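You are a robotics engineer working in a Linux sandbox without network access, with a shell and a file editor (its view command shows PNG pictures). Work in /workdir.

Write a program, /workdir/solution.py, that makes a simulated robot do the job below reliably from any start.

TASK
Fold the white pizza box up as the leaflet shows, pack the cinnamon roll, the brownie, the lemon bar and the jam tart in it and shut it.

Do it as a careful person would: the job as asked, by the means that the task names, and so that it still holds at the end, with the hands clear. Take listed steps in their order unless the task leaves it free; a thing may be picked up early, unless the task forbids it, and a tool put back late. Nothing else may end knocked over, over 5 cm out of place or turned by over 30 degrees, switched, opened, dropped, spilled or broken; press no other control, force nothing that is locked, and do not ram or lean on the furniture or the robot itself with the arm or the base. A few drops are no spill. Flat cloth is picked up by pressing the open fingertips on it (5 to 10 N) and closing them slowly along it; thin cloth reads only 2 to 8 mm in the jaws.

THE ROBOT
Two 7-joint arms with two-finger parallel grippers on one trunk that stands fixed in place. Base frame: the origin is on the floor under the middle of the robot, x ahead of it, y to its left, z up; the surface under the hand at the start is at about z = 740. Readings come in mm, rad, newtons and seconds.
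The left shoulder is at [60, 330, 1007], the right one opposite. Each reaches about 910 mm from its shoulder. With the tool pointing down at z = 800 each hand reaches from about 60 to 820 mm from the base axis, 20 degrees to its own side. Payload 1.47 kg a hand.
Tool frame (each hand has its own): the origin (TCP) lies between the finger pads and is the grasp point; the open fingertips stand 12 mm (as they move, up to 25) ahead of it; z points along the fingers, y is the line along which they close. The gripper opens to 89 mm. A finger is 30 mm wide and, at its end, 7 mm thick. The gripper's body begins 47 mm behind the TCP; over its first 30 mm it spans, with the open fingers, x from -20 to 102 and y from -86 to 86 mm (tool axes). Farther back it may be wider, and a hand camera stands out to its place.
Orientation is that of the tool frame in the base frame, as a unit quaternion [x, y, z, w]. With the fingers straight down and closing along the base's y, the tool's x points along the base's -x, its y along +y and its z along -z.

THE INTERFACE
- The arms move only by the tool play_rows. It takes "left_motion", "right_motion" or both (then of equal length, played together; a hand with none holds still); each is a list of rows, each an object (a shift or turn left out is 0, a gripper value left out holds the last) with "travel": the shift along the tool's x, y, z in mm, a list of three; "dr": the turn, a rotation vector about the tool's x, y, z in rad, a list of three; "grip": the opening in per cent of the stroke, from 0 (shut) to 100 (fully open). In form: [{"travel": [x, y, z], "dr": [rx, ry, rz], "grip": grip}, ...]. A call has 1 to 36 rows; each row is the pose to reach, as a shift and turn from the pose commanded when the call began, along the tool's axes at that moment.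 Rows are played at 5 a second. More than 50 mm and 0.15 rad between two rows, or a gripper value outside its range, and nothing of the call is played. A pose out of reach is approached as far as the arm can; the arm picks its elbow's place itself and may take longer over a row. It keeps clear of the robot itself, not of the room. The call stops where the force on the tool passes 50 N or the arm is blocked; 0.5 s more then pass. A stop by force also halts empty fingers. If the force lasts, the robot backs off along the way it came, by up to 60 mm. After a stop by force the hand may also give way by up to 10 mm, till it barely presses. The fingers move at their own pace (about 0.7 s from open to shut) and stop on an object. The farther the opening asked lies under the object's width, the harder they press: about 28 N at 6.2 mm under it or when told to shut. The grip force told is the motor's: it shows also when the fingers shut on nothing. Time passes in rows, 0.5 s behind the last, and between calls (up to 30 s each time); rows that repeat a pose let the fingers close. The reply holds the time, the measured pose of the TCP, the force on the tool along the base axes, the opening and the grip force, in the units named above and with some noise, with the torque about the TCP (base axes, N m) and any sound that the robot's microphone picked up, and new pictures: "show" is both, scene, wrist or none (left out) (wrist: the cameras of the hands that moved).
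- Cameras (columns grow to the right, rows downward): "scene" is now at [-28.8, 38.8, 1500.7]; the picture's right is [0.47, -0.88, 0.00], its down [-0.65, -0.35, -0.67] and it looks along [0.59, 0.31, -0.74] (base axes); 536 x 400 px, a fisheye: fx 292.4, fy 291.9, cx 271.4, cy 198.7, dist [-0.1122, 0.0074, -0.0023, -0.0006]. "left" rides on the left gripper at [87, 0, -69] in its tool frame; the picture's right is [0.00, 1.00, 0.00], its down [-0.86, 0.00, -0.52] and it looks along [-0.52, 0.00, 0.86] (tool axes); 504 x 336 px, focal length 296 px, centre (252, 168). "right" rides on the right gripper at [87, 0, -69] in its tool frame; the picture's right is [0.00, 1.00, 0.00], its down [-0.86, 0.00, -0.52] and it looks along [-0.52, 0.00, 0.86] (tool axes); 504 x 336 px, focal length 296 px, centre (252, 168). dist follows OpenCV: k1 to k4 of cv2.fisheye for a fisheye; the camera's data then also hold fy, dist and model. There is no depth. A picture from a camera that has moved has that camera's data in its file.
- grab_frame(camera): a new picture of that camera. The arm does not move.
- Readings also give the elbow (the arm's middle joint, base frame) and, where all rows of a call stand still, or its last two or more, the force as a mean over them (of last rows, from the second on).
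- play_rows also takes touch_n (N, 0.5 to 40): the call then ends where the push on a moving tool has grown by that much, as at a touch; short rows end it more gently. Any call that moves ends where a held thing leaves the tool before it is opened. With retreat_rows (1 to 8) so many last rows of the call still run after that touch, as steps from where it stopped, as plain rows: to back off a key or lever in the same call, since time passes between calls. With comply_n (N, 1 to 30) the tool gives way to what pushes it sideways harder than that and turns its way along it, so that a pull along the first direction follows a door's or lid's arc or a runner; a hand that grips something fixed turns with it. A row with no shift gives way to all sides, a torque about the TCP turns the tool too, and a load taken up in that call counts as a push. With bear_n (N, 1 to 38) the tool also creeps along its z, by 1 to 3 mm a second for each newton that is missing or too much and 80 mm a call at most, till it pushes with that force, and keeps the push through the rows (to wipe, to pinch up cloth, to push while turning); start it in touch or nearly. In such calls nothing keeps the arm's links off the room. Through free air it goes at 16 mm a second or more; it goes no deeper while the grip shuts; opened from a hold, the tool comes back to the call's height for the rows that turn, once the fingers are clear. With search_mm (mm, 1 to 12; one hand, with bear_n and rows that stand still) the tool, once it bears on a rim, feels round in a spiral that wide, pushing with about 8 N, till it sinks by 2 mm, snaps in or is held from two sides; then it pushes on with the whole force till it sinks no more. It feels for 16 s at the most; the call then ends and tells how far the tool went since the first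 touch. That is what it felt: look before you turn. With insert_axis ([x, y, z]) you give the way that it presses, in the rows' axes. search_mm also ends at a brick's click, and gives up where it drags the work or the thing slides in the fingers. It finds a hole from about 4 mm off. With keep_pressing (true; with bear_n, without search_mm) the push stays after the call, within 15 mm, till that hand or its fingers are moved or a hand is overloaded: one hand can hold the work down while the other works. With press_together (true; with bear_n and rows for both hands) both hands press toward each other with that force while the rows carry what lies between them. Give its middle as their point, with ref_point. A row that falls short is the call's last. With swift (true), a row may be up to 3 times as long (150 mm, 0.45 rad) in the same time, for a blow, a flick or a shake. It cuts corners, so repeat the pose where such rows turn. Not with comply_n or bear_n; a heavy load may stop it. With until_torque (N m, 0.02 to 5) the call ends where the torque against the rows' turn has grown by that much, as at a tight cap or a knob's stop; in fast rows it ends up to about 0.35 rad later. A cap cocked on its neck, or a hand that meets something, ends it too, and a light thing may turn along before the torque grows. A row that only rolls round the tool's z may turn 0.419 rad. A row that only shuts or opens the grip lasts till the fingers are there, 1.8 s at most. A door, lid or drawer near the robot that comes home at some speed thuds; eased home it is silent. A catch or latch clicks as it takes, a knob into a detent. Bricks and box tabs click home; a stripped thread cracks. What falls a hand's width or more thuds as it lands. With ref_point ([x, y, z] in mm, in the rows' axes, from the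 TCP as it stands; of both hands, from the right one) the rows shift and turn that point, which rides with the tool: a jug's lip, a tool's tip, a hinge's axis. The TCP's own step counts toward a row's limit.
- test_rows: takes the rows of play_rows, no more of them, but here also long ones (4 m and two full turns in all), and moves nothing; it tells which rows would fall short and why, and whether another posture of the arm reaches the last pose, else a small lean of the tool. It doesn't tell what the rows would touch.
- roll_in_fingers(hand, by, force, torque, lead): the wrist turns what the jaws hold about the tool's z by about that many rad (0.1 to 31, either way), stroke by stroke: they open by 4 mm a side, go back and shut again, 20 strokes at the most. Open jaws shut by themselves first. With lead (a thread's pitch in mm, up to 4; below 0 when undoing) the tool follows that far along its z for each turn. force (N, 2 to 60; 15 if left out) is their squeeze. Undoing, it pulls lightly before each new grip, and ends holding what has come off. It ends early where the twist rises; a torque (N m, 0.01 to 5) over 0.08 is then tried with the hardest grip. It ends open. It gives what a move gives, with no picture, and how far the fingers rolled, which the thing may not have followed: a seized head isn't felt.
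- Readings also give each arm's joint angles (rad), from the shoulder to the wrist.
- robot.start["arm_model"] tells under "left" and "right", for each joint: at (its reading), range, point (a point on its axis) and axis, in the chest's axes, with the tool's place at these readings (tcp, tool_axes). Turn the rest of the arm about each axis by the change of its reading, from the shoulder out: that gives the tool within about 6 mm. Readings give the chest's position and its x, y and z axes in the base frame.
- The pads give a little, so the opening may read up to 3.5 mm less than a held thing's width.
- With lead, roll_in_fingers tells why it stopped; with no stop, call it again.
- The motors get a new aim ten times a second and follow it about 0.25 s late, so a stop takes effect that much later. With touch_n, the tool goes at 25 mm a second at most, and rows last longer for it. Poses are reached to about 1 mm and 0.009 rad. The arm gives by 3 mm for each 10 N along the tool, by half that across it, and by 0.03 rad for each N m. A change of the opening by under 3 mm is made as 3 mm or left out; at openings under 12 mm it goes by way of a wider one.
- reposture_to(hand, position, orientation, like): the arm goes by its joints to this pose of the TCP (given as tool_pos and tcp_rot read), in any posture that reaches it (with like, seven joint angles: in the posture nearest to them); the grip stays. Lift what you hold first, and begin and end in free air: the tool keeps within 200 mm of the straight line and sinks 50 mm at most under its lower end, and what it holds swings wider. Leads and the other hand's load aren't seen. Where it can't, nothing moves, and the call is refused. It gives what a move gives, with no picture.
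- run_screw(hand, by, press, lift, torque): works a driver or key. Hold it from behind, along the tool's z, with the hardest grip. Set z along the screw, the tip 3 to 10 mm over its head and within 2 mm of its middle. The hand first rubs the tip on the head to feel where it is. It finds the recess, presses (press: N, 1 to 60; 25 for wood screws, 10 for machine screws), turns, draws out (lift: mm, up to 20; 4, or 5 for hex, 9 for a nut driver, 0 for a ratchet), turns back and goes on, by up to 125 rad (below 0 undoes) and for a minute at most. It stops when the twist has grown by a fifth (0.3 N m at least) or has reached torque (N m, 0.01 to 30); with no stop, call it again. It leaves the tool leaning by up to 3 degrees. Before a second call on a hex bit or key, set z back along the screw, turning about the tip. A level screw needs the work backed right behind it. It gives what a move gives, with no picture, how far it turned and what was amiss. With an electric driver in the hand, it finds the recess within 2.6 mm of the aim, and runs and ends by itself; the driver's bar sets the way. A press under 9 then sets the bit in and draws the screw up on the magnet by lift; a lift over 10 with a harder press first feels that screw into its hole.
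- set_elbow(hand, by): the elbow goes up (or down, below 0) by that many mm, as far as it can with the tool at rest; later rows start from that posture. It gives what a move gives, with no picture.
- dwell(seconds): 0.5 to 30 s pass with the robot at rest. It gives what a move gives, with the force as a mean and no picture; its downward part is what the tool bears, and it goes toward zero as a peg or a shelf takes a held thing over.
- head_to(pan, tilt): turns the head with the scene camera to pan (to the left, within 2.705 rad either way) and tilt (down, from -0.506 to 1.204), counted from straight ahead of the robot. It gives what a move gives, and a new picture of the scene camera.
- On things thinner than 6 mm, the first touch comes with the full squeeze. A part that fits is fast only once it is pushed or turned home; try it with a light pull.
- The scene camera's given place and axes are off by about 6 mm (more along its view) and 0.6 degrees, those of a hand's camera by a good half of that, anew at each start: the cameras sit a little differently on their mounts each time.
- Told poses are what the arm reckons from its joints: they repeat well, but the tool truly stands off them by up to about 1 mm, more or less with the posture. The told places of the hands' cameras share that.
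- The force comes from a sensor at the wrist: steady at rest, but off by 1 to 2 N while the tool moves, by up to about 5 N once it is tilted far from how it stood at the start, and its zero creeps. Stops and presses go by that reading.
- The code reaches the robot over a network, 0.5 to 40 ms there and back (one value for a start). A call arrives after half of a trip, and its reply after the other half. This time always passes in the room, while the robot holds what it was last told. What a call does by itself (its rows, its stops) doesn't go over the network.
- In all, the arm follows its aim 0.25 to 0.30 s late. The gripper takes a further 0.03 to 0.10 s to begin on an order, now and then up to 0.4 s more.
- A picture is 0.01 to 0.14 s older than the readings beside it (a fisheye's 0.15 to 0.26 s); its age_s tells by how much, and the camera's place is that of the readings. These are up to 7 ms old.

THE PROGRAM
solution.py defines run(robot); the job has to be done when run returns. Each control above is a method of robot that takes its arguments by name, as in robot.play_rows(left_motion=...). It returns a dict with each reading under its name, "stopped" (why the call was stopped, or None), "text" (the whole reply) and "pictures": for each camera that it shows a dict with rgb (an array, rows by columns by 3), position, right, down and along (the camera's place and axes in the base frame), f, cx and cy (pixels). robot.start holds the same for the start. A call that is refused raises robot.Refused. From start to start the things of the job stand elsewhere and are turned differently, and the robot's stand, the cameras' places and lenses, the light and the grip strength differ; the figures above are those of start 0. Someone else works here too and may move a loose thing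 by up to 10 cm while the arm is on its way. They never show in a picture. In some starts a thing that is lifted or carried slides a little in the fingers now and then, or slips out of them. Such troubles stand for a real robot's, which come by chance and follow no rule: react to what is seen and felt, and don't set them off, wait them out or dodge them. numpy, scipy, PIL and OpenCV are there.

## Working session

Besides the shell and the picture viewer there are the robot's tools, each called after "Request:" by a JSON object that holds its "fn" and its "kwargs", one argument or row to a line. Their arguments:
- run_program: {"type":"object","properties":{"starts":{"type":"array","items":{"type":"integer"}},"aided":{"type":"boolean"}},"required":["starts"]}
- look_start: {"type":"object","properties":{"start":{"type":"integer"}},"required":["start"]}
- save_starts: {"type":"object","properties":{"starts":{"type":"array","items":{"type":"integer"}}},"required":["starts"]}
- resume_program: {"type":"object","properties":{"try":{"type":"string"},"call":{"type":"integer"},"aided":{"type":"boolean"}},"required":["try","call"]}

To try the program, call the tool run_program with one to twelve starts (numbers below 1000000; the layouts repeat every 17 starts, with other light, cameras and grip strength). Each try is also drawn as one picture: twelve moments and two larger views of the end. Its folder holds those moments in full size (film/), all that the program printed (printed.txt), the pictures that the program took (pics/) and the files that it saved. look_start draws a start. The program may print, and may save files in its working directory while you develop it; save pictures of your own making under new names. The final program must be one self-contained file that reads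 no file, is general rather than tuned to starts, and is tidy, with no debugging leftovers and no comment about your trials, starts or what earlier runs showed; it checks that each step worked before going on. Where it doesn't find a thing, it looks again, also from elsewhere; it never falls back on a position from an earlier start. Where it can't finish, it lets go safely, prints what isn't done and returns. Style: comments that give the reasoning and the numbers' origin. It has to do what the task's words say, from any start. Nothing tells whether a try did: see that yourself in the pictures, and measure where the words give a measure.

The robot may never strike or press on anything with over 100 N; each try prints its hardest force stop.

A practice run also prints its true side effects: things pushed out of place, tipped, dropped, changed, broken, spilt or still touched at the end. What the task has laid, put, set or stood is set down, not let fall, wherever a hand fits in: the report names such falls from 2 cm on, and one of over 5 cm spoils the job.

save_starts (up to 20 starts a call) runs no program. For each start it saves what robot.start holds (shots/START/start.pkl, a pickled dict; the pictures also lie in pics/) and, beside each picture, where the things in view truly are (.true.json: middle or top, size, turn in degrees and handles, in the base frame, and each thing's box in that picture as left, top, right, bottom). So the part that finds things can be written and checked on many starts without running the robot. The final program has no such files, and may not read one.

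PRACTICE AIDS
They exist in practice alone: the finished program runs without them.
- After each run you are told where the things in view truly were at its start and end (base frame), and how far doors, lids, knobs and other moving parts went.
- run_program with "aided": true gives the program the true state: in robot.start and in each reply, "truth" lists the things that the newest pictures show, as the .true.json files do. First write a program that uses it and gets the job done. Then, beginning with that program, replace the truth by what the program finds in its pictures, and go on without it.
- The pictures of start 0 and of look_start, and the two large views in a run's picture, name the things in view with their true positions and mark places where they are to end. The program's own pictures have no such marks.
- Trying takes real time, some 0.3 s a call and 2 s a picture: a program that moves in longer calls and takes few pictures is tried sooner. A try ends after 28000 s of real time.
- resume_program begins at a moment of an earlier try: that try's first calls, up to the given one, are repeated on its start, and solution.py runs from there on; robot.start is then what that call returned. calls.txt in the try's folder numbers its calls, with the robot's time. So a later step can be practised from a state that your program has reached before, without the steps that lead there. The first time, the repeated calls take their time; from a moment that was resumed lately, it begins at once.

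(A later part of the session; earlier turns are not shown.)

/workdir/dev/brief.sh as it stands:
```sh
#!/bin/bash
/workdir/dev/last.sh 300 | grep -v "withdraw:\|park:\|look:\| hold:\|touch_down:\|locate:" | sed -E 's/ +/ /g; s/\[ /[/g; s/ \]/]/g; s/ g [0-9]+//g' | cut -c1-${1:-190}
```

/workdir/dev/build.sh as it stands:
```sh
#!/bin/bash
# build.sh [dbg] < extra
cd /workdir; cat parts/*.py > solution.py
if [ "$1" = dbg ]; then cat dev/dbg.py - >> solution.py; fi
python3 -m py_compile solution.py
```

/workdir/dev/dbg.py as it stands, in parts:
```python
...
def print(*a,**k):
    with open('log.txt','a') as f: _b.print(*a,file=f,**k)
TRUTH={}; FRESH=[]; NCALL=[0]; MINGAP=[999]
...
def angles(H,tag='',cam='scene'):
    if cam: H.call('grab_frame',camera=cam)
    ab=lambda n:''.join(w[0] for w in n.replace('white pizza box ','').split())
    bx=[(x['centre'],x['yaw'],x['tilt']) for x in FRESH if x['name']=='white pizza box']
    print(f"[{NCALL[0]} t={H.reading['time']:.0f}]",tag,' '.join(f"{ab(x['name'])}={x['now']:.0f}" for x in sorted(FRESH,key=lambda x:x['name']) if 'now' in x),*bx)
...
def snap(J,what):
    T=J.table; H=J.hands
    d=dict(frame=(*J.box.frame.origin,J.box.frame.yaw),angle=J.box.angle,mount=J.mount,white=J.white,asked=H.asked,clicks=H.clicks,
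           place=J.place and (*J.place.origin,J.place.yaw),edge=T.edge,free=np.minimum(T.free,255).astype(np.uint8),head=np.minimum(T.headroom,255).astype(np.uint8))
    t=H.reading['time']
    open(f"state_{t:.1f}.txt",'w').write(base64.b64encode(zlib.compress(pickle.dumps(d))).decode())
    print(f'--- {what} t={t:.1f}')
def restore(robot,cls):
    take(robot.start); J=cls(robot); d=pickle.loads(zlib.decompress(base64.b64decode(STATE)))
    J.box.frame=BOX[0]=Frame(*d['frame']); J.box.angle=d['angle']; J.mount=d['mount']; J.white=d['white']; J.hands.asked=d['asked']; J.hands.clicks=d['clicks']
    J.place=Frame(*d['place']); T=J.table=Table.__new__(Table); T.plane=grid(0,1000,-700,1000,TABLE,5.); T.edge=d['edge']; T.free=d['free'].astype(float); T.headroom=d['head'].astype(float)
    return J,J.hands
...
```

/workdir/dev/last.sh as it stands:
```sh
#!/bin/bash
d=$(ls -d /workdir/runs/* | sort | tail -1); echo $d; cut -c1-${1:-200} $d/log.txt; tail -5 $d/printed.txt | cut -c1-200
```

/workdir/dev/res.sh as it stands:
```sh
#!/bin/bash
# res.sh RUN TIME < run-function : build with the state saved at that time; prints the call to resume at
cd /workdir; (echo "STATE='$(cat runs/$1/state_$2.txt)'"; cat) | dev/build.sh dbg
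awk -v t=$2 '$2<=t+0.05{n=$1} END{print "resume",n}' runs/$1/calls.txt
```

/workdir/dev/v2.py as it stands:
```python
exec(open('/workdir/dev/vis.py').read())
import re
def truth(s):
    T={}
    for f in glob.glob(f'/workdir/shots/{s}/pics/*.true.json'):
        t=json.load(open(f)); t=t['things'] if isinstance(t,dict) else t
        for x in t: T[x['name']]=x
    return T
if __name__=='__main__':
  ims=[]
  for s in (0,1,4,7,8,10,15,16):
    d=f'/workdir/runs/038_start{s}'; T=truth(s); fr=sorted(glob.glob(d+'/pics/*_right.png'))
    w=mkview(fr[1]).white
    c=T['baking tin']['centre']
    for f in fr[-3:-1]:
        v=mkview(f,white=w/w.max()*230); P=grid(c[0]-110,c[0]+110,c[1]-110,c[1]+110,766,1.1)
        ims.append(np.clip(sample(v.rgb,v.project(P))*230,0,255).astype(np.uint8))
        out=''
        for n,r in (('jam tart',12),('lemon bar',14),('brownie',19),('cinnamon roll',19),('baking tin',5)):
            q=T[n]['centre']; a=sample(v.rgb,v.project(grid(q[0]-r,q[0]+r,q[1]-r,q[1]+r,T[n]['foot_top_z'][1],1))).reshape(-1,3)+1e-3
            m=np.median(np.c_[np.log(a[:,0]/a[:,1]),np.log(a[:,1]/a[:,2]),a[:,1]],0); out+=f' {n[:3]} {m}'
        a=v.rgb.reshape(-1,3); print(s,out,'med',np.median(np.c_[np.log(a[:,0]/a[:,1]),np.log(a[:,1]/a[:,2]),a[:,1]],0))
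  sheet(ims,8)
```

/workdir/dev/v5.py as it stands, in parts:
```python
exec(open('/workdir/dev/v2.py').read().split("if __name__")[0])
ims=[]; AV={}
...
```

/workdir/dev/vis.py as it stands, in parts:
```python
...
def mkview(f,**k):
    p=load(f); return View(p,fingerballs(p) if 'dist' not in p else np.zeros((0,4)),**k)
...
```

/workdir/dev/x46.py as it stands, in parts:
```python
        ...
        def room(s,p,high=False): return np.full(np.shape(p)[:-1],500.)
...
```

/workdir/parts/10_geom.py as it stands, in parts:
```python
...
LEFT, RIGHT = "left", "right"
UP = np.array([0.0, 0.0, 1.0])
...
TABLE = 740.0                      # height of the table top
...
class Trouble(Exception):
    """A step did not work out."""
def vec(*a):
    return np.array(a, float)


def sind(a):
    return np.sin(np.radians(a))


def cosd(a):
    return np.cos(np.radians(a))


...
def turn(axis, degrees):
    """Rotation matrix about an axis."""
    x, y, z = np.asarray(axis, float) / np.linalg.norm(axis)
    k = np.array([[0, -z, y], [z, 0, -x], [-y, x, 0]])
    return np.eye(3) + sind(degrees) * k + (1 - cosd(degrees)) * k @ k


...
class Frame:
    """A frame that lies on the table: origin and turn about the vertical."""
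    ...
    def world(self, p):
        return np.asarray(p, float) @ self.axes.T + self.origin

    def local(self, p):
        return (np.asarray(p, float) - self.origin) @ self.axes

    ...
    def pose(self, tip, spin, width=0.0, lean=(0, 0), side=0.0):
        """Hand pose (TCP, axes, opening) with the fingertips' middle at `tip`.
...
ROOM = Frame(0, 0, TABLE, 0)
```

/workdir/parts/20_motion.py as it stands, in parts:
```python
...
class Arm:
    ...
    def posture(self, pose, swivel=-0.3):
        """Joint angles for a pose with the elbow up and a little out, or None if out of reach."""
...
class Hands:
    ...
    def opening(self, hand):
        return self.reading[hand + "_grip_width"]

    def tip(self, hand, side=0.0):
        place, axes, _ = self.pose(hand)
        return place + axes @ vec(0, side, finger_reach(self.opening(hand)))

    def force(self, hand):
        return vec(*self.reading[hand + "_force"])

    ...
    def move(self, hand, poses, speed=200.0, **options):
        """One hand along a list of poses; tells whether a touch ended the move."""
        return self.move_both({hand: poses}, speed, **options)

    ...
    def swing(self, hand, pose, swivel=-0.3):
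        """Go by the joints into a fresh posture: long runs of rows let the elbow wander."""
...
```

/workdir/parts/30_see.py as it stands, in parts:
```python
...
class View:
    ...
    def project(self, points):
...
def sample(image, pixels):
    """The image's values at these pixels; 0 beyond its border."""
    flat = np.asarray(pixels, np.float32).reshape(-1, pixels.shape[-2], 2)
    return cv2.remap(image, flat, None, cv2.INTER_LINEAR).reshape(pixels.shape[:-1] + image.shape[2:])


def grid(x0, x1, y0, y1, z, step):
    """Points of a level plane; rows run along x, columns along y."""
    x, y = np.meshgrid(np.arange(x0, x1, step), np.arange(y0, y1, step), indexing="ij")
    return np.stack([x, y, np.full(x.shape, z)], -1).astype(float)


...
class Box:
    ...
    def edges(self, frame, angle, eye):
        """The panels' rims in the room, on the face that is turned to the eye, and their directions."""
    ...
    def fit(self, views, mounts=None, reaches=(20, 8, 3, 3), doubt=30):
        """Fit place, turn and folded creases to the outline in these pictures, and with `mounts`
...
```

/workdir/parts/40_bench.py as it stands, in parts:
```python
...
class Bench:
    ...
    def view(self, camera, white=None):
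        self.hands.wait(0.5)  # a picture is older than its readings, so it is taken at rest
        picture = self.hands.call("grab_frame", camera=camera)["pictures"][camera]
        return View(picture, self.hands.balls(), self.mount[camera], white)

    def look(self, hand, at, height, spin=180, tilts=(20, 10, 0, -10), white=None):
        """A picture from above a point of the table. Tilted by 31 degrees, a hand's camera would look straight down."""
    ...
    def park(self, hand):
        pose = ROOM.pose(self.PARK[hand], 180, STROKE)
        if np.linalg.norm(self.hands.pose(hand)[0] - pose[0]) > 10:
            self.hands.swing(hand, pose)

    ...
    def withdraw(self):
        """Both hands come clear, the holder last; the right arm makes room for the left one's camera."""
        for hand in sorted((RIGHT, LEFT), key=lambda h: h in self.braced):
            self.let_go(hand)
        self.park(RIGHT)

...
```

View /workdir/dev/a.png

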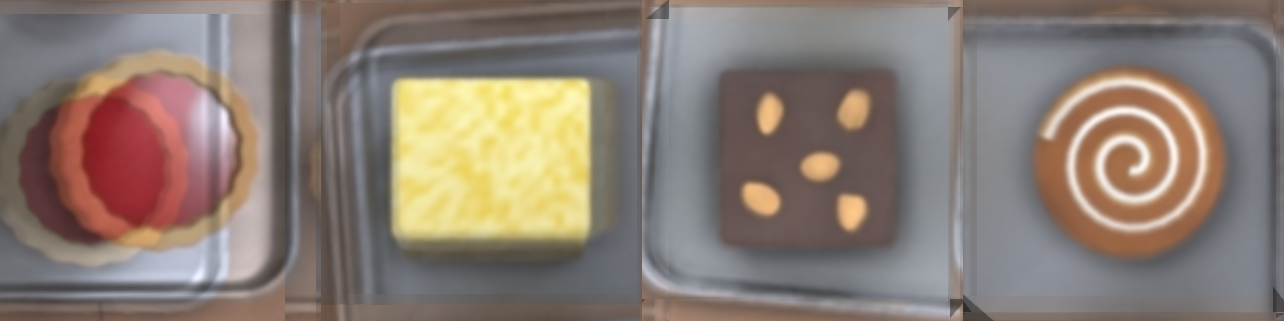

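```bash
cd /workdir && cat > parts/37_pastry.py <<'EOF'


# ---------------------------------------------------------------- the pastries

class Pastry:
    """A pastry is known by its top: `drawing(x, y)` is how that looks, out to `window` mm from its middle,
    in the mix `tint` of the picture's logarithms. Such a match is blind to exposure and colour cast."""

    def __init__(self, name, size, facets, tint, window, drawing):
        self.name, self.size, self.facets, self.tint, self.window, self.drawing = name, size, facets, tint, window, drawing
        self.frame = None

    def find(self, view, around, span):
        """Look within `span` mm of a point; where the top is seen there, note its place and turn."""
        reach = span + self.window
        plane = grid(around[0] - reach, around[0] + reach, around[1] - reach, around[1] + reach, TIN + self.size[2], 1)
        pixels = view.project(plane)
        cue = sample(np.log(view.rgb) @ np.float32(self.tint), pixels)
        x, y = np.mgrid[-self.window:self.window + 1, -self.window:self.window + 1]
        disc = np.hypot(x, y) <= self.window
        mean = lambda image, weight=1: cv2.matchTemplate(image, np.float32(disc * weight / disc.sum()), cv2.TM_CCORR)
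        # the constant keeps faint grain from counting; a top that is partly hidden does not count either
        contrast = np.sqrt(np.abs(mean(cue * cue) - mean(cue) ** 2) + 0.07 ** 2)
        whole = mean(np.float32(sample(view.clear, pixels))) > 0.75
        best = 0.0
        for yaw in range(0, 360, 3) if np.ptp(self.drawing(x, y) - self.drawing(-y, x)) else [0]:
            drawn = ndimage.gaussian_filter(self.drawing(x * cosd(yaw) + y * sind(yaw), y * cosd(yaw) - x * sind(yaw)), 1)
            score = mean(cue, (drawn - drawn[disc].mean()) / drawn[disc].std()) / contrast * whole
            if score.max() > best:
                i, j = np.unravel_index(score.argmax(), score.shape)
                best, frame = score.max(), Frame(*plane[i + self.window, j + self.window, :2], TABLE, yaw)
        self.score = best
        if best > 0.65:
            self.frame = frame
        return best > 0.65

    def outline(self):
        ring = np.array([(cosd(a), sind(a), 0) for a in range(0, 360, 9)])
        return self.frame.world((ring / np.abs(ring).max(1, keepdims=True) if self.facets else ring) * self.size / 2)


def pastries():
    """Sizes (x, y, height) and patterns as measured in pictures. Those with straight sides are gripped across
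    the listed turns of their own frame."""
    almonds = ((-12.3, 11.6), (-11.3, -9.6), (1.8, 3.1), (9.9, -11.6), (13, 10.9))
    return [Pastry("cinnamon roll", vec(51, 51, 28), (), (0, 0, 1), 20,
                   lambda x, y: np.cos(2 * np.pi * np.hypot(x, y) / 7.2 - np.arctan2(y, x))),
            Pastry("brownie", vec(46, 46, 23), (0, 90, 180, 270), (0, 1, 0), 20,
                   lambda x, y: sum(1.0 * (np.hypot(x - a, y - b) < 4) for a, b in almonds)),
            Pastry("lemon bar", vec(42, 52, 22), (90, 270), (0, 1, -1), 36,
                   lambda x, y: 1.0 * (np.abs(x) < 20) * (np.abs(y) < 25)),
            Pastry("jam tart", vec(52, 52, 20), (), (0.5, -1, 0.5), 25,
                   lambda x, y: 1.0 * (np.hypot(x, y) < 20))]
EOF
sed -i 's/^CARD = 2.6 .*/&\nTIN = TABLE + 4                    # height of the baking tin'"'"'s floor/' parts/10_geom.py
cat > dev/v6.py <<'EOF'
exec(open('/workdir/dev/v2.py').read().split("if __name__")[0]); exec(open('/workdir/parts/37_pastry.py').read())
for s in (0,1,4,7,8,10,15,16):
    d=f'/workdir/runs/038_start{s}'; T=truth(s); fr=sorted(glob.glob(d+'/pics/*_right.png'))
    for f in fr[-4:]:
        v=mkview(f); out=''; t0=time.time()
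        for p in pastries():
            ok=p.find(v,v.eye,250); q=T[p.name]
            e=p.frame.origin[:2]-q['centre'][:2] if ok else (0,0)
            out+=f" {p.name[:3]} {p.score:.2f} "+(f"{e[0]:5.1f}{e[1]:5.1f}{(p.frame.yaw-q['yaw']+45)%90-45 if p.facets else 0:3.0f}" if ok else ' '*13)
        print(f'{s:2d}',out,f'{time.time()-t0:.1f}')
EOF
python3 dev/v6.py
```

```text
 0  cin 0.27               bro 0.35               lem 0.46               jam 0.08               1.2
 0  cin 0.80  -0.2  3.1  0 bro 0.89  -0.2  3.1  0 lem 0.79   4.8  1.1  0 jam 0.91   0.8  3.1  0 1.1
 0  cin 0.83   0.1  1.4  0 bro 0.89   0.1  1.4  0 lem 0.80   4.1 -0.6  0 jam 0.87   0.1  1.4  0 1.1
 0  cin 0.90   0.7  1.0  0 bro 0.37               lem 0.64               jam 0.43               1.1
 1  cin 0.26               bro 0.39               lem 0.66 -43.3196.4 11 jam 0.11               1.1
 1  cin 0.90  -2.9 -3.7  0 bro 0.91  -3.9 -4.7  2 lem 0.92  -2.9 -5.7 -1 jam 0.92  -2.9 -4.7  0 1.1
 1  cin 0.28               bro 0.88  -2.1 -2.3  2 lem 0.85  -2.1  0.7 -1 jam 0.70   0.9 -2.3  0 1.2
 1  cin 0.85  -3.0  2.8  0 bro 0.86  -4.0  0.8 -1 lem 0.80  -9.0  2.8 -1 jam 0.94  -3.0  0.8  0 1.1
 4  cin 0.27               bro 0.36               lem 0.46               jam 0.10               1.1
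 4  cin 0.92  -2.0 -2.6  0 bro 0.90  -4.0 -1.6  1 lem 0.91  -3.0  0.4 -2 jam 0.91  -4.0 -3.6  0 1.1
 4  cin 0.27               bro 0.85  -1.1 -2.3  1 lem 0.86   4.9 -1.3  1 jam 0.87  -1.1 -8.3  0 1.2
 4  cin 0.83  -3.5  2.0  0 bro 0.35               lem 0.68  -7.5 89.0-41 jam 0.86  -8.5  1.0  0 1.2
 7  cin 0.28               bro 0.34               lem 0.54               jam 0.11               1.2
 7  cin 0.91  -0.5  4.6  0 bro 0.89  -0.5  4.6  1 lem 0.89  -2.5  3.6  1 jam 0.78  -1.5  4.6  0 1.1
 7  cin 0.80  -0.5  4.9  0 bro 0.88  -0.5  3.9  1 lem 0.80  -1.5  3.9 -2 jam 0.97  -0.5  4.9  0 1.1
 7  cin 0.89   4.1  3.1  0 bro 0.40               lem 0.65  31.1 86.1 40 jam 0.83   4.1  3.1  0 1.2
 8  cin 0.29               bro 0.35               lem 0.52               jam 0.11               1.2
 8  cin 0.82  -2.0 -4.7  0 bro 0.89  -4.0 -4.7  2 lem 0.91   0.0 -5.7 -1 jam 0.89  -3.0 -4.7  0 1.2
 8  cin 0.82  -1.8 -3.4  0 bro 0.89  -2.8 -5.4  2 lem 0.78  -7.8 -4.4 -7 jam 0.57               1.2
 8  cin 0.93  -4.6  1.3  0 bro 0.38               lem 0.85  -5.6  0.3 -1 jam 0.96  -4.6  1.3  0 1.2
10  cin 0.29               bro 0.35               lem 0.53               jam 0.10               1.3
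10  cin 0.76  -4.8 -5.3  0 bro 0.89  -5.8 -1.3 -1 lem 0.83   0.2 -3.3 -1 jam 0.86  -5.8 -3.3  0 1.2
10  cin 0.77  -9.4 -9.1  0 bro 0.87  -7.4 -0.1 -1 lem 0.86  -3.4 -6.1 -1 jam 0.51               1.2
10  cin 0.90  -3.0  5.3  0 bro 0.38               lem 0.85   2.0 10.3 -1 jam 0.43               1.2
15  cin 0.79   3.5 -0.4  0 bro 0.44               lem 0.69 -75.5-50.4-13 jam 0.92   4.5 -0.4  0 1.2
15  cin 0.88  -6.7  2.0  0 bro 0.91  -7.7  2.0 -1 lem 0.78 -13.7 -4.0  2 jam 0.93  -6.7  2.0  0 1.2
15  cin 0.79  -4.8  5.2  0 bro 0.89  -6.8  1.2 -1 lem 0.78  -8.8  4.2  2 jam 0.88  -4.8  3.2  0 1.2
15  cin 0.87  -2.6  6.2  0 bro 0.39               lem 0.84  -6.6  3.2 -1 jam 0.95  -1.6  5.2  0 1.2
16  cin 0.27               bro 0.43               lem 0.56               jam 0.13               1.2
16  cin 0.92  -5.2 -1.9  0 bro 0.43               lem 0.84 -13.2 -0.9  6 jam 0.91  -4.2 -2.9  0 1.2
16  cin 0.27               bro 0.89  -2.8 -2.4  0 lem 0.84  -3.8  1.6  0 jam 0.84  -0.8 -2.4  0 1.2
16  cin 0.87  -3.1  1.1  0 bro 0.90  -4.1  0.1  0 lem 0.80  -8.1  1.1  0 jam 0.93  -3.1 -0.9  0 1.3
```

```bash
cd /workdir && cat > dev/v7.py <<'EOF'
exec(open('/workdir/dev/v2.py').read().split("if __name__")[0]); exec(open('/workdir/parts/37_pastry.py').read().replace('best > 0.65','best > 0.1'))
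for tint in ((0,1,-1),(-.5,1.25,-.75),(-.4,1.2,-.5),(-.3,1,-.3),(-.6,1.3,-.5)):
  good=[];bad=[];err=[]
  for s in (0,1,4,7,8,10,15,16):
    d=f'/workdir/runs/038_start{s}'; T=truth(s); fr=sorted(glob.glob(d+'/pics/*_right.png'))
    for f in fr[-4:]:
        v=mkview(f); P=pastries(); p=P[2]; p.tint=tint; p.find(v,v.eye,250); q=T[p.name]
        e=p.frame.origin[:2]-q['centre'][:2]
        (good if np.linalg.norm(e)<25 else bad).append(p.score)
        b=P[1]; b.find(v,T['brownie']['centre'],20)
        if np.linalg.norm(e)<25 and b.score>.7: err.append(np.linalg.norm(e-(b.frame.origin[:2]-T['brownie']['centre'][:2])))
  print(tint,'good',np.sort(good)[:6],np.median(good).round(2),len(good),'bad',np.sort(bad)[-4:],'err',np.mean(err).round(1))
EOF
python3 dev/v7.py
```

```text
(0, 1, -1) good [0.78 0.78 0.78 0.79 0.8  0.8 ] 0.84 21 bad [0.65 0.66 0.68 0.69] err 4.3Traceback (most recent call last):
  File "/workdir/dev/v7.py", line 8, in <module>
    e=p.frame.origin[:2]-q['centre'][:2]
      ^^^^^^^^^^^^^^
AttributeError: 'NoneType' object has no attribute 'origin'
```

```bash
cd /workdir && sed -i "s/best > 0.1/best > 0.0/" dev/v7.py && python3 dev/v7.py
```

```text
(0, 1, -1) good [0.78 0.78 0.78 0.79 0.8  0.8 ] 0.84 21 bad [0.65 0.66 0.68 0.69] err 4.3
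(-0.5, 1.25, -0.75) good [0.54 0.75 0.75 0.76 0.77 0.78] 0.81 22 bad [0.25 0.4  0.41 0.43] err 3.7
(-0.4, 1.2, -0.5) good [0.7  0.77 0.79 0.8  0.81 0.81] 0.89 21 bad [0.47 0.48 0.51 0.54] err 2.4
(-0.3, 1, -0.3) good [0.59 0.73 0.75 0.76 0.78 0.81] 0.89 21 bad [0.51 0.52 0.54 0.55] err 2.3
(-0.6, 1.3, -0.5) good [0.42 0.72 0.75 0.78 0.79 0.79] 0.87 22 bad [0.45 0.46 0.48 0.52] err 2.4
```

```bash
cd /workdir && sed -i 's/(90, 270), (0, 1, -1), 36/(90, 270), (-0.4, 1.2, -0.5), 36/' parts/37_pastry.py && cat > parts/60_pack.py <<'EOF'


# ---------------------------------------------------------------- packing

class Packing(Folding):
    """The right hand takes each pastry to a corner of the tray."""

    # Place (u, v) and spin of the hand. The square ones go to the back, where the lid leaves room for a
    # finger; in front the fingers stand on the diagonal, clear of both walls.
    SLOTS = {"cinnamon roll": (33, -33, -135), "brownie": (33, 36, 0), "lemon bar": (-33, 36, 0), "jam tart": (-33, -33, -45)}
    STANDS = ((600, -170), (420, -170), (560, 150), (380, 150), (520, -430))  # from these the camera covers the arm's reach
    LOW, HIGH = 9, 70  # fingertips over the table: just clear of the tin's rim, and with a pastry clear of the walls

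    def __init__(self, robot):
        super().__init__(robot)
        self.pastries = pastries()

    def seek(self, pastry):
        """Find the pastry, first where it was last seen, and note the others that are in view."""
        last = [(pastry.frame.origin, 250)] if pastry.frame else []
        for stand, height in last + [(stand, 380) for stand in self.STANDS]:
            view = self.look(RIGHT, stand, height)
            if pastry in [p for p in self.pastries if p.find(view, stand, 0.7 * height)]:
                return
        raise Trouble("the %s is not to be seen" % pastry.name)

    def plan_carry(self, pastry, width):
        """The hand's places (x, y, spin) from pastry to slot, with most room for the fingers and for the camera."""
        box, (u, v, slot_spin) = self.box, self.SLOTS[pastry.name]
        card = box.edges(box.frame, box.angle, UP)[0]
        around = np.vstack([p.outline() for p in self.pastries if p is not pastry and p.frame] + [card[card[:, 2] > TABLE + 20]])
        spins = pastry.frame.yaw + vec(*pastry.facets) if pastry.facets else np.arange(0, 360, 10)
        plans = []
        for first in -(-spins % 360):
            x, y, z = np.abs(Frame(*pastry.frame.origin, first).local(around)).T
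            # a finger is 30 mm wide; it is 10 mm thick beside a pastry and 17 mm at the height of a wall
            thick = np.where(z > 20, 17, 10)
            gap = np.hypot(np.maximum(x - 15, 0), np.maximum(np.abs(y - (width + thick) / 2) - thick / 2, 0)).min()
            for last in box.frame.yaw + slot_spin + vec(0, -180):
                way = np.linspace((*pastry.frame.origin[:2], first), (*box.frame.world((u, v, 0))[:2], last), 6)
                camera = way[:, :2] - 102 * np.stack([cosd(way[:, 2]), sind(way[:, 2])], 1)
                ends = [self.hands.arm[RIGHT].posture(ROOM.pose((*end[:2], self.LOW), end[2])) for end in way[[0, -1]]]
                if gap > 0 and min(first, last) > -290 and all(end is not None for end in ends):
                    plans.append((min(gap, 10) + min(self.table.room(camera, True).min(), 20) - abs(first - last) / 90, way))
        if not plans:
            raise Trouble("there is no room to grip the %s" % pastry.name)
        return max(plans, key=lambda plan: plan[0])[1]
EOF
dev/res.sh 049_start7 745.0 <<'EOF'
def tp(H,p):
    t=TRUTH[p.name]; return np.array(t['centre']),t['yaw'],t['tilt']
def run(robot):
    J,H=restore(robot,Packing); box=J.box; print(H.reading['time'],box.frame.origin,box.angle)
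    J.park(LEFT)
    for p in J.pastries:
        J.seek(p); print(p.name,'seek',p.score,p.frame.origin[:2]-tp(H,p)[0][:2],p.frame.yaw,tp(H,p))
        w=p.size[0]; way=J.plan_carry(p,w+10); print(way[[0,-1]].ravel())
        at=lambda pl,z,width: ROOM.pose((*pl[:2],z),pl[2],width)
        H.swing(RIGHT,at(way[0],130,w+10)); H.move(RIGHT,[at(way[0],50,w+10)])
        ok=p.find(J.view(RIGHT),p.frame.origin,20); print(' hover',p.score,p.frame.origin[:2]-tp(H,p)[0][:2],p.frame.yaw)
        way[0,:2]=p.frame.origin[:2]
        H.move(RIGHT,[at(way[0],42,w+10)]); print(' touch',H.move(RIGHT,[at(way[0],J.LOW,w+10)],touch_n=3))
        for d in (0,1,2,3,4,5,6,7):
            H.move(RIGHT,[at(way[0],J.LOW,w-d)]*4); f=H.reading['right_finger_force']; print('  ask',w-d,H.opening(RIGHT),f)
            if f>2.8: break
            H.move(RIGHT,[at(way[0],J.LOW,w-d+5)]*2)
        g=w-d; H.carrying=True
        try:
            H.move(RIGHT,[at(way[0],J.HIGH,g)],100); H.move(RIGHT,[at(pl,J.HIGH,g) for pl in way[1:]],150); print('  carried',H.opening(RIGHT),H.reading['right_finger_force'],H.force(RIGHT))
            J.view(RIGHT)
            print(' touch',H.move(RIGHT,[at(way[-1],7.5,g)],touch_n=3),H.tip(RIGHT),H.force(RIGHT))
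        except Trouble as t: print('TROUBLE',t)
        H.carrying=False
        H.move(RIGHT,[at(way[-1],7.5,w+5)]*3+[at(way[-1],110,w+5)],100)
        v=J.look(RIGHT,box.frame.world((0,10,0)),300); b0=box.frame; print(' box',box.fit([v]),box.frame.origin-b0.origin)
        p.find(v,box.frame.origin,80); print(' placed',p.score,box.frame.local(p.frame.origin),box.frame.local(tp(H,p)[0]),tp(H,p)[1:])
    J.withdraw(); snap(J,'packed'); angles(H,'end')
EOF
```

```text
resume 410
```

Request:
{"fn": "resume_program", "kwargs": {
  "try": "runs/049_start7",
  "call": 410,
  "aided": true
}}

```text
start 7: the program ran to its end; ended at 932 s after 141 calls; force stops 1, the hardest at 52 N; side effects: none; picture: runs/055_start7/film.png
truly, at the start (base frame, mm): white pizza box middle [512.0, 219.0, 741.0], turned 51.0 degrees; cinnamon roll middle [588.0, -63.0, 758.0], turned -18.0 degrees; white pizza box inside top [511.0, 220.0, 743.0], turned 51.0 degrees; brownie middle [630.0, -167.0, 755.0], turned -13.0 degrees; lemon bar middle [562.0, -145.0, 755.0], turned -22.0 degrees; jam tart middle [657.0, -85.0, 754.0], turned -18.0 degrees; white pizza box back wall middle [426.0, 288.0, 741.0], turned to -0.0 degrees (shut 90.0, open 0.0); white pizza box left back ear middle [361.0, 205.0, 741.0], turned to 0.0 degrees (shut 90.0, open 0.0); white pizza box left side middle [447.0, 137.0, 741.0], turned to 0.0 degrees (shut 90.0, open 0.0); white pizza box right back ear middle [492.0, 369.0, 741.0], turned to 0.0 degrees (shut 90.0, open 0.0); white pizza box right side middle [578.0, 301.0, 741.0], turned to -0.0 degrees (shut 90.0, open 0.0); white pizza box lid middle [344.0, 353.0, 741.0], turned to -0.0 degrees (shut 90.0, open 0.0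); baking tin middle [609.0, -115.0, 744.0], turned -18.0 degrees; white pizza box left lid wing middle [282.0, 281.0, 741.0], turned to 0.0 degrees (shut 90.0, open 0.0); white pizza box right lid wing middle [401.0, 429.0, 741.0], turned to 0.0 degrees (shut 90.0, open 0.0); white pizza box front wall middle [599.0, 150.0, 741.0], turned to -0.0 degrees (shut 90.0, open 0.0)
truly, at the end (base frame, mm): white pizza box middle [479.0, 150.0, 741.0], turned 0.0 degrees; cinnamon roll middle [512.0, 115.0, 757.0], turned 5.0 degrees; white pizza box inside top [479.0, 152.0, 743.0], turned 0.0 degrees; brownie middle [513.0, 185.0, 754.0], turned 0.0 degrees; lemon bar middle [445.0, 187.0, 754.0], turned -90.0 degrees; jam tart middle [448.0, 117.0, 753.0], turned -25.0 degrees; white pizza box lid flap middle [478.0, 381.0, 903.0], turned to 69.6 degrees (shut 90.0, open 0.0); white pizza box left lid wing middle [402.0, 320.0, 844.0], turned to 92.6 degrees (shut 90.0, open 0.0); white pizza box lid middle [478.0, 331.0, 829.0], turned to 3.6 degrees (shut 90.0, open 0.0); white pizza box right lid wing middle [556.0, 320.0, 844.0], turned to 89.6 degrees (shut 90.0, open 0.0); white pizza box left back ear middle [424.0, 235.0, 765.0], turned to 86.1 degrees (shut 90.0, open 0.0); white pizza box back wall middle [479.0, 254.0, 757.0], turned to 40.7 degrees (shut 90.0, open 0.0)
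truly, parts that move: white pizza box back wall turns from 90 (shut) to 0 (open) degrees: -0 at the start, -0.1 to 40.7 on the way, 40.7 at the end; white pizza box left back ear turns from 90 (shut) to 0 (open) degrees: 0 at the start, 0 to 87 on the way, 86.1 at the end; white pizza box left side turns from 90 (shut) to 0 (open) degrees: 0 at the start, 0 to 90.4 on the way, 90 at the end; white pizza box right back ear turns from 90 (shut) to 0 (open) degrees: 0 at the start, 0 to 90 on the way, 84.7 at the end; white pizza box right side turns from 90 (shut) to 0 (open) degrees: -0 at the start, -0 to 90.3 on the way, 88.8 at the end; white pizza box lid turns from 90 (shut) to 0 (open) degrees: -0 at the start, -0 to 7.1 on the way, 3.6 at the end; white pizza box left lid wing turns from 90 (shut) to 0 (open) degrees: 0 at the start, 0 to 156.7 on the way, 92.6 at the end; white pizza box right lid wing turns from 90 (shut) to 0 (open) degrees: 0 at the start, 0 to 151.9 on the way, 89.6 at the end
```

```bash
cd /workdir && dev/brief.sh
```

```text
/workdir/runs/055_start7
743.3 [479.3 148.8 740.] {'floor': 0.0, 'front wall': np.float64(87.36244869936823), 'wall top': np.float64(103.72063747899605), 'inner wall': np.float64(90.0), 'back wall': np.float64(37.49
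cinnamon roll seek 0.8890571 [2. -1.] 228.0 (array([588., -63., 758.]), -18.0, 0)
[590. -64. -160. 512.5 115.9 -134.8]
 hover 0.7312991 [4. 1.] 237.0
 touch False
 ask 51.0 51.2 0.0
 ask 50.0 50.4 0.9
 ask 49.0 48.7 1.1
 ask 48.0 48.3 0.8
 !! 18 run:1235 stopped in row 4 (right hand): the held thing left the tool; the commanded pose is now the measured one
 18 run:1235 t=770 gap 365 r tip [112.1 -210.9 8.3] F [0.4 -0. 0.2] w 48.3 STOP stopped in row 4 (right hand): the held thing left the tool;
 ask 47.0 47.2 0.6
 !! 21 run:1235 stopped in row 4 (right hand): the held thing left the tool; the commanded pose is now the measured one
 21 run:1235 t=773 gap 365 r tip [111.6 -211.8 9.9] F [0.3 -0. 0.] w 47.7 STOP stopped in row 4 (right hand): the held thing left the tool;
 !! 22 run:1235 stopped in row 1 (right hand): the held thing left the tool; the commanded pose is now the measured one
 22 run:1235 t=774 gap 366 r tip [112.4 -211.7 9.3] F [0.1 0.4 0.2] w 48.1 STOP stopped in row 1 (right hand): the held thing left the tool;
 ask 46.0 46.4 2.2
 ask 45.0 45.1 2.4
 ask 44.0 44.7 3.1
 carried 44.7 3.4 [0.3 0.1 -0.1]
 touch True [512.9 116.2 748.] [0.3 0.1 0.2]
 box 0.9772727272727273 [0.6 0.8 0.]
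 placed 0.8908521 [31.9 -34.1 0.] [31.9 -34.7 17.] (5.0, 0)
brownie seek 0.8952451 [1. 0.] 348.0 (array([630., -167., 755.]), -13.0, 0)
[631. -167. -12. 512.8 185.7 0.2]
 hover 0.85951596 [2. 1.] 348.0
 touch False
 ask 46.0 46.0 0.6
 ask 45.0 45.1 0.4
 !! 48 run:1235 stopped in row 4 (right hand): the held thing left the tool; the commanded pose is now the measured one
 48 run:1235 t=816 gap 403 r tip [150.5 -315.6 9.3] F [0.3 -0.1 -0.2] w 44.7 STOP stopped in row 4 (right hand): the held thing left the tool;
 ask 44.0 44.7 0.9
 ask 43.0 43.3 1.5
 ask 42.0 42.0 2.1
 ask 41.0 42.0 2.4
 !! 57 run:1235 stopped in row 4 (right hand): the held thing left the tool; the commanded pose is now the measured one
 57 run:1235 t=826 gap 405 r tip [150.7 -315.9 8.7] F [0.1 -0.2 0.5] w 41.2 STOP stopped in row 4 (right hand): the held thing left the tool;
 ask 40.0 40.7 2.5
 !! 60 run:1235 stopped in row 4 (right hand): the held thing left the tool; the commanded pose is now the measured one
 60 run:1235 t=830 gap 404 r tip [151.2 -316.3 9.7] F [0.5 -0. 0.] w 42.4 STOP stopped in row 4 (right hand): the held thing left the tool;
 ask 39.0 39.3 3.1
 carried 39.3 3.2 [0.5 -0.2 -0.1]
 touch False [512.9 185.3 748.6] [0.1 0.5 1.2]
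 box 0.9817351598173516 [0.3 0.4 0.]
 placed 0.8927853 [35.1 35.9 0.] [32.9 34.8 14.] (0.0, 0)
lemon bar seek 0.92293644 [1. 1.] 159.0 (array([562., -145., 755.]), -22.0, 0)
[563. -144. -111. 447.1 185.9 -179.8]
 hover 0.8738576 [2. 3.] 159.0
 touch False
 ask 42.0 42.0 1.4
 ask 41.0 41.6 1.4
 ask 40.0 41.2 3.9
 carried 41.2 4.0 [0.7 0. -0.2]
 touch False [447.7 186.9 747.9] [0.1 0. -0.2]
 box 0.9864864864864865 [-0.5 0.2 0.]
 placed 0.8790052 [-33.9 36.1 0.] [-34.6 36.9 14.] (-90.0, 0)
jam tart seek 0.9593265 [1. 0.] 0.0 (array([657., -85., 754.]), -18.0, 0)
[658. -85. -220. 446.8 117.1 -224.8]
 hover 0.9495299 [2. -1.] 0.0
 touch False
 ask 52.0 52.1 0.2
 ask 51.0 51.2 0.6
 !! 103 run:1235 stopped in row 4 (right hand): the held thing left the tool; the commanded pose is now the measured one
 103 run:1235 t=902 gap 396 r tip [178.2 -237. 8.4] F [0.2 -0. 0.2] w 52.1 STOP stopped in row 4 (right hand): the held thing left the tool;
 ask 50.0 50.0 1.1
 ask 49.0 49.1 1.2
 ask 48.0 48.7 1.3
 ask 47.0 48.1 1.8
 !! 112 run:1235 stopped in row 4 (right hand): the held thing left the tool; the commanded pose is now the measured one
 112 run:1235 t=912 gap 397 r tip [178.7 -238. 8.7] F [0.2 -0. 0.2] w 47.2 STOP stopped in row 4 (right hand): the held thing left the tool;
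 ask 46.0 47.2 2.6
 ask 45.0 46.0 3.8
 carried 46.0 4.3 [0.4 -0.5 -0.1]
 touch True [447.1 118.1 748.4] [0.6 0. 0.7]
 box 0.9817351598173516 [0.3 0.2 0.]
 placed 0.94670475 [-30.1 -32.9 0.] [-32.1 -33.2 13.] (-25.0, 0)
--- packed t=932.2
[124 t=932] end bw=41 lbe=86 llw=93 l=4 lf=70 rlw=90 ([479.0, 150.0, 741.0], 0.0, 0)
```

```bash
cd /workdir && ls parts runs | tail -14 && cat parts/60_pack.py | head -20 && ls runs/055_start7 && grep -n "force" runs/055_start7/printed.txt | head -3; grep -n "50 N\|passed\|STOP" runs/049_start7/log.txt | grep -v "left the" | head
```

```text
044_start4
044_start7
045_start4
046_start4
047_start4
048_start4
049_start0
049_start7
050_start0
051_start0
052_start7
053_start7
054_start7
055_start7


# ---------------------------------------------------------------- packing

class Packing(Folding):
    """The right hand takes each pastry to a corner of the tray."""

    # Place (u, v) and spin of the hand. The square ones go to the back, where the lid leaves room for a
    # finger; in front the fingers stand on the diagonal, clear of both walls.
    SLOTS = {"cinnamon roll": (33, -33, -135), "brownie": (33, 36, 0), "lemon bar": (-33, 36, 0), "jam tart": (-33, -33, -45)}
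    STANDS = ((600, -170), (420, -170), (560, 150), (380, 150), (520, -430))  # from these the camera covers the arm's reach
    LOW, HIGH = 9, 70  # fingertips over the table: just clear of the tin's rim, and with a pastry clear of the walls

    def __init__(self, robot):
        super().__init__(robot)
        self.pastries = pastries()

    def seek(self, pastry):
        """Find the pastry, first where it was last seen, and note the others that are in view."""
        last = [(pastry.frame.origin, 250)] if pastry.frame else []
calls.log
calls.txt
film
film.png
log.txt
pics
printed.txt
solution.py
state_932.2.txt
16:     202 roll_over:904 t=401 gap 22 l tip [ 0.6 53.9  2.9] F [-2.4  0.3  4.9] w 0.0 g 22 r tip [  3.  -64.   52.4] F [-0.4 -2.3  5.5] w 30.0 g 1 STOP stopped in row 10 (right hand): the force on the tool passed
17:Locking the front wall: stopped in row 10 (right hand): the force on the tool passed its limit at 52 N (the readings are from after the stop); the commanded pose is now the measured one
```

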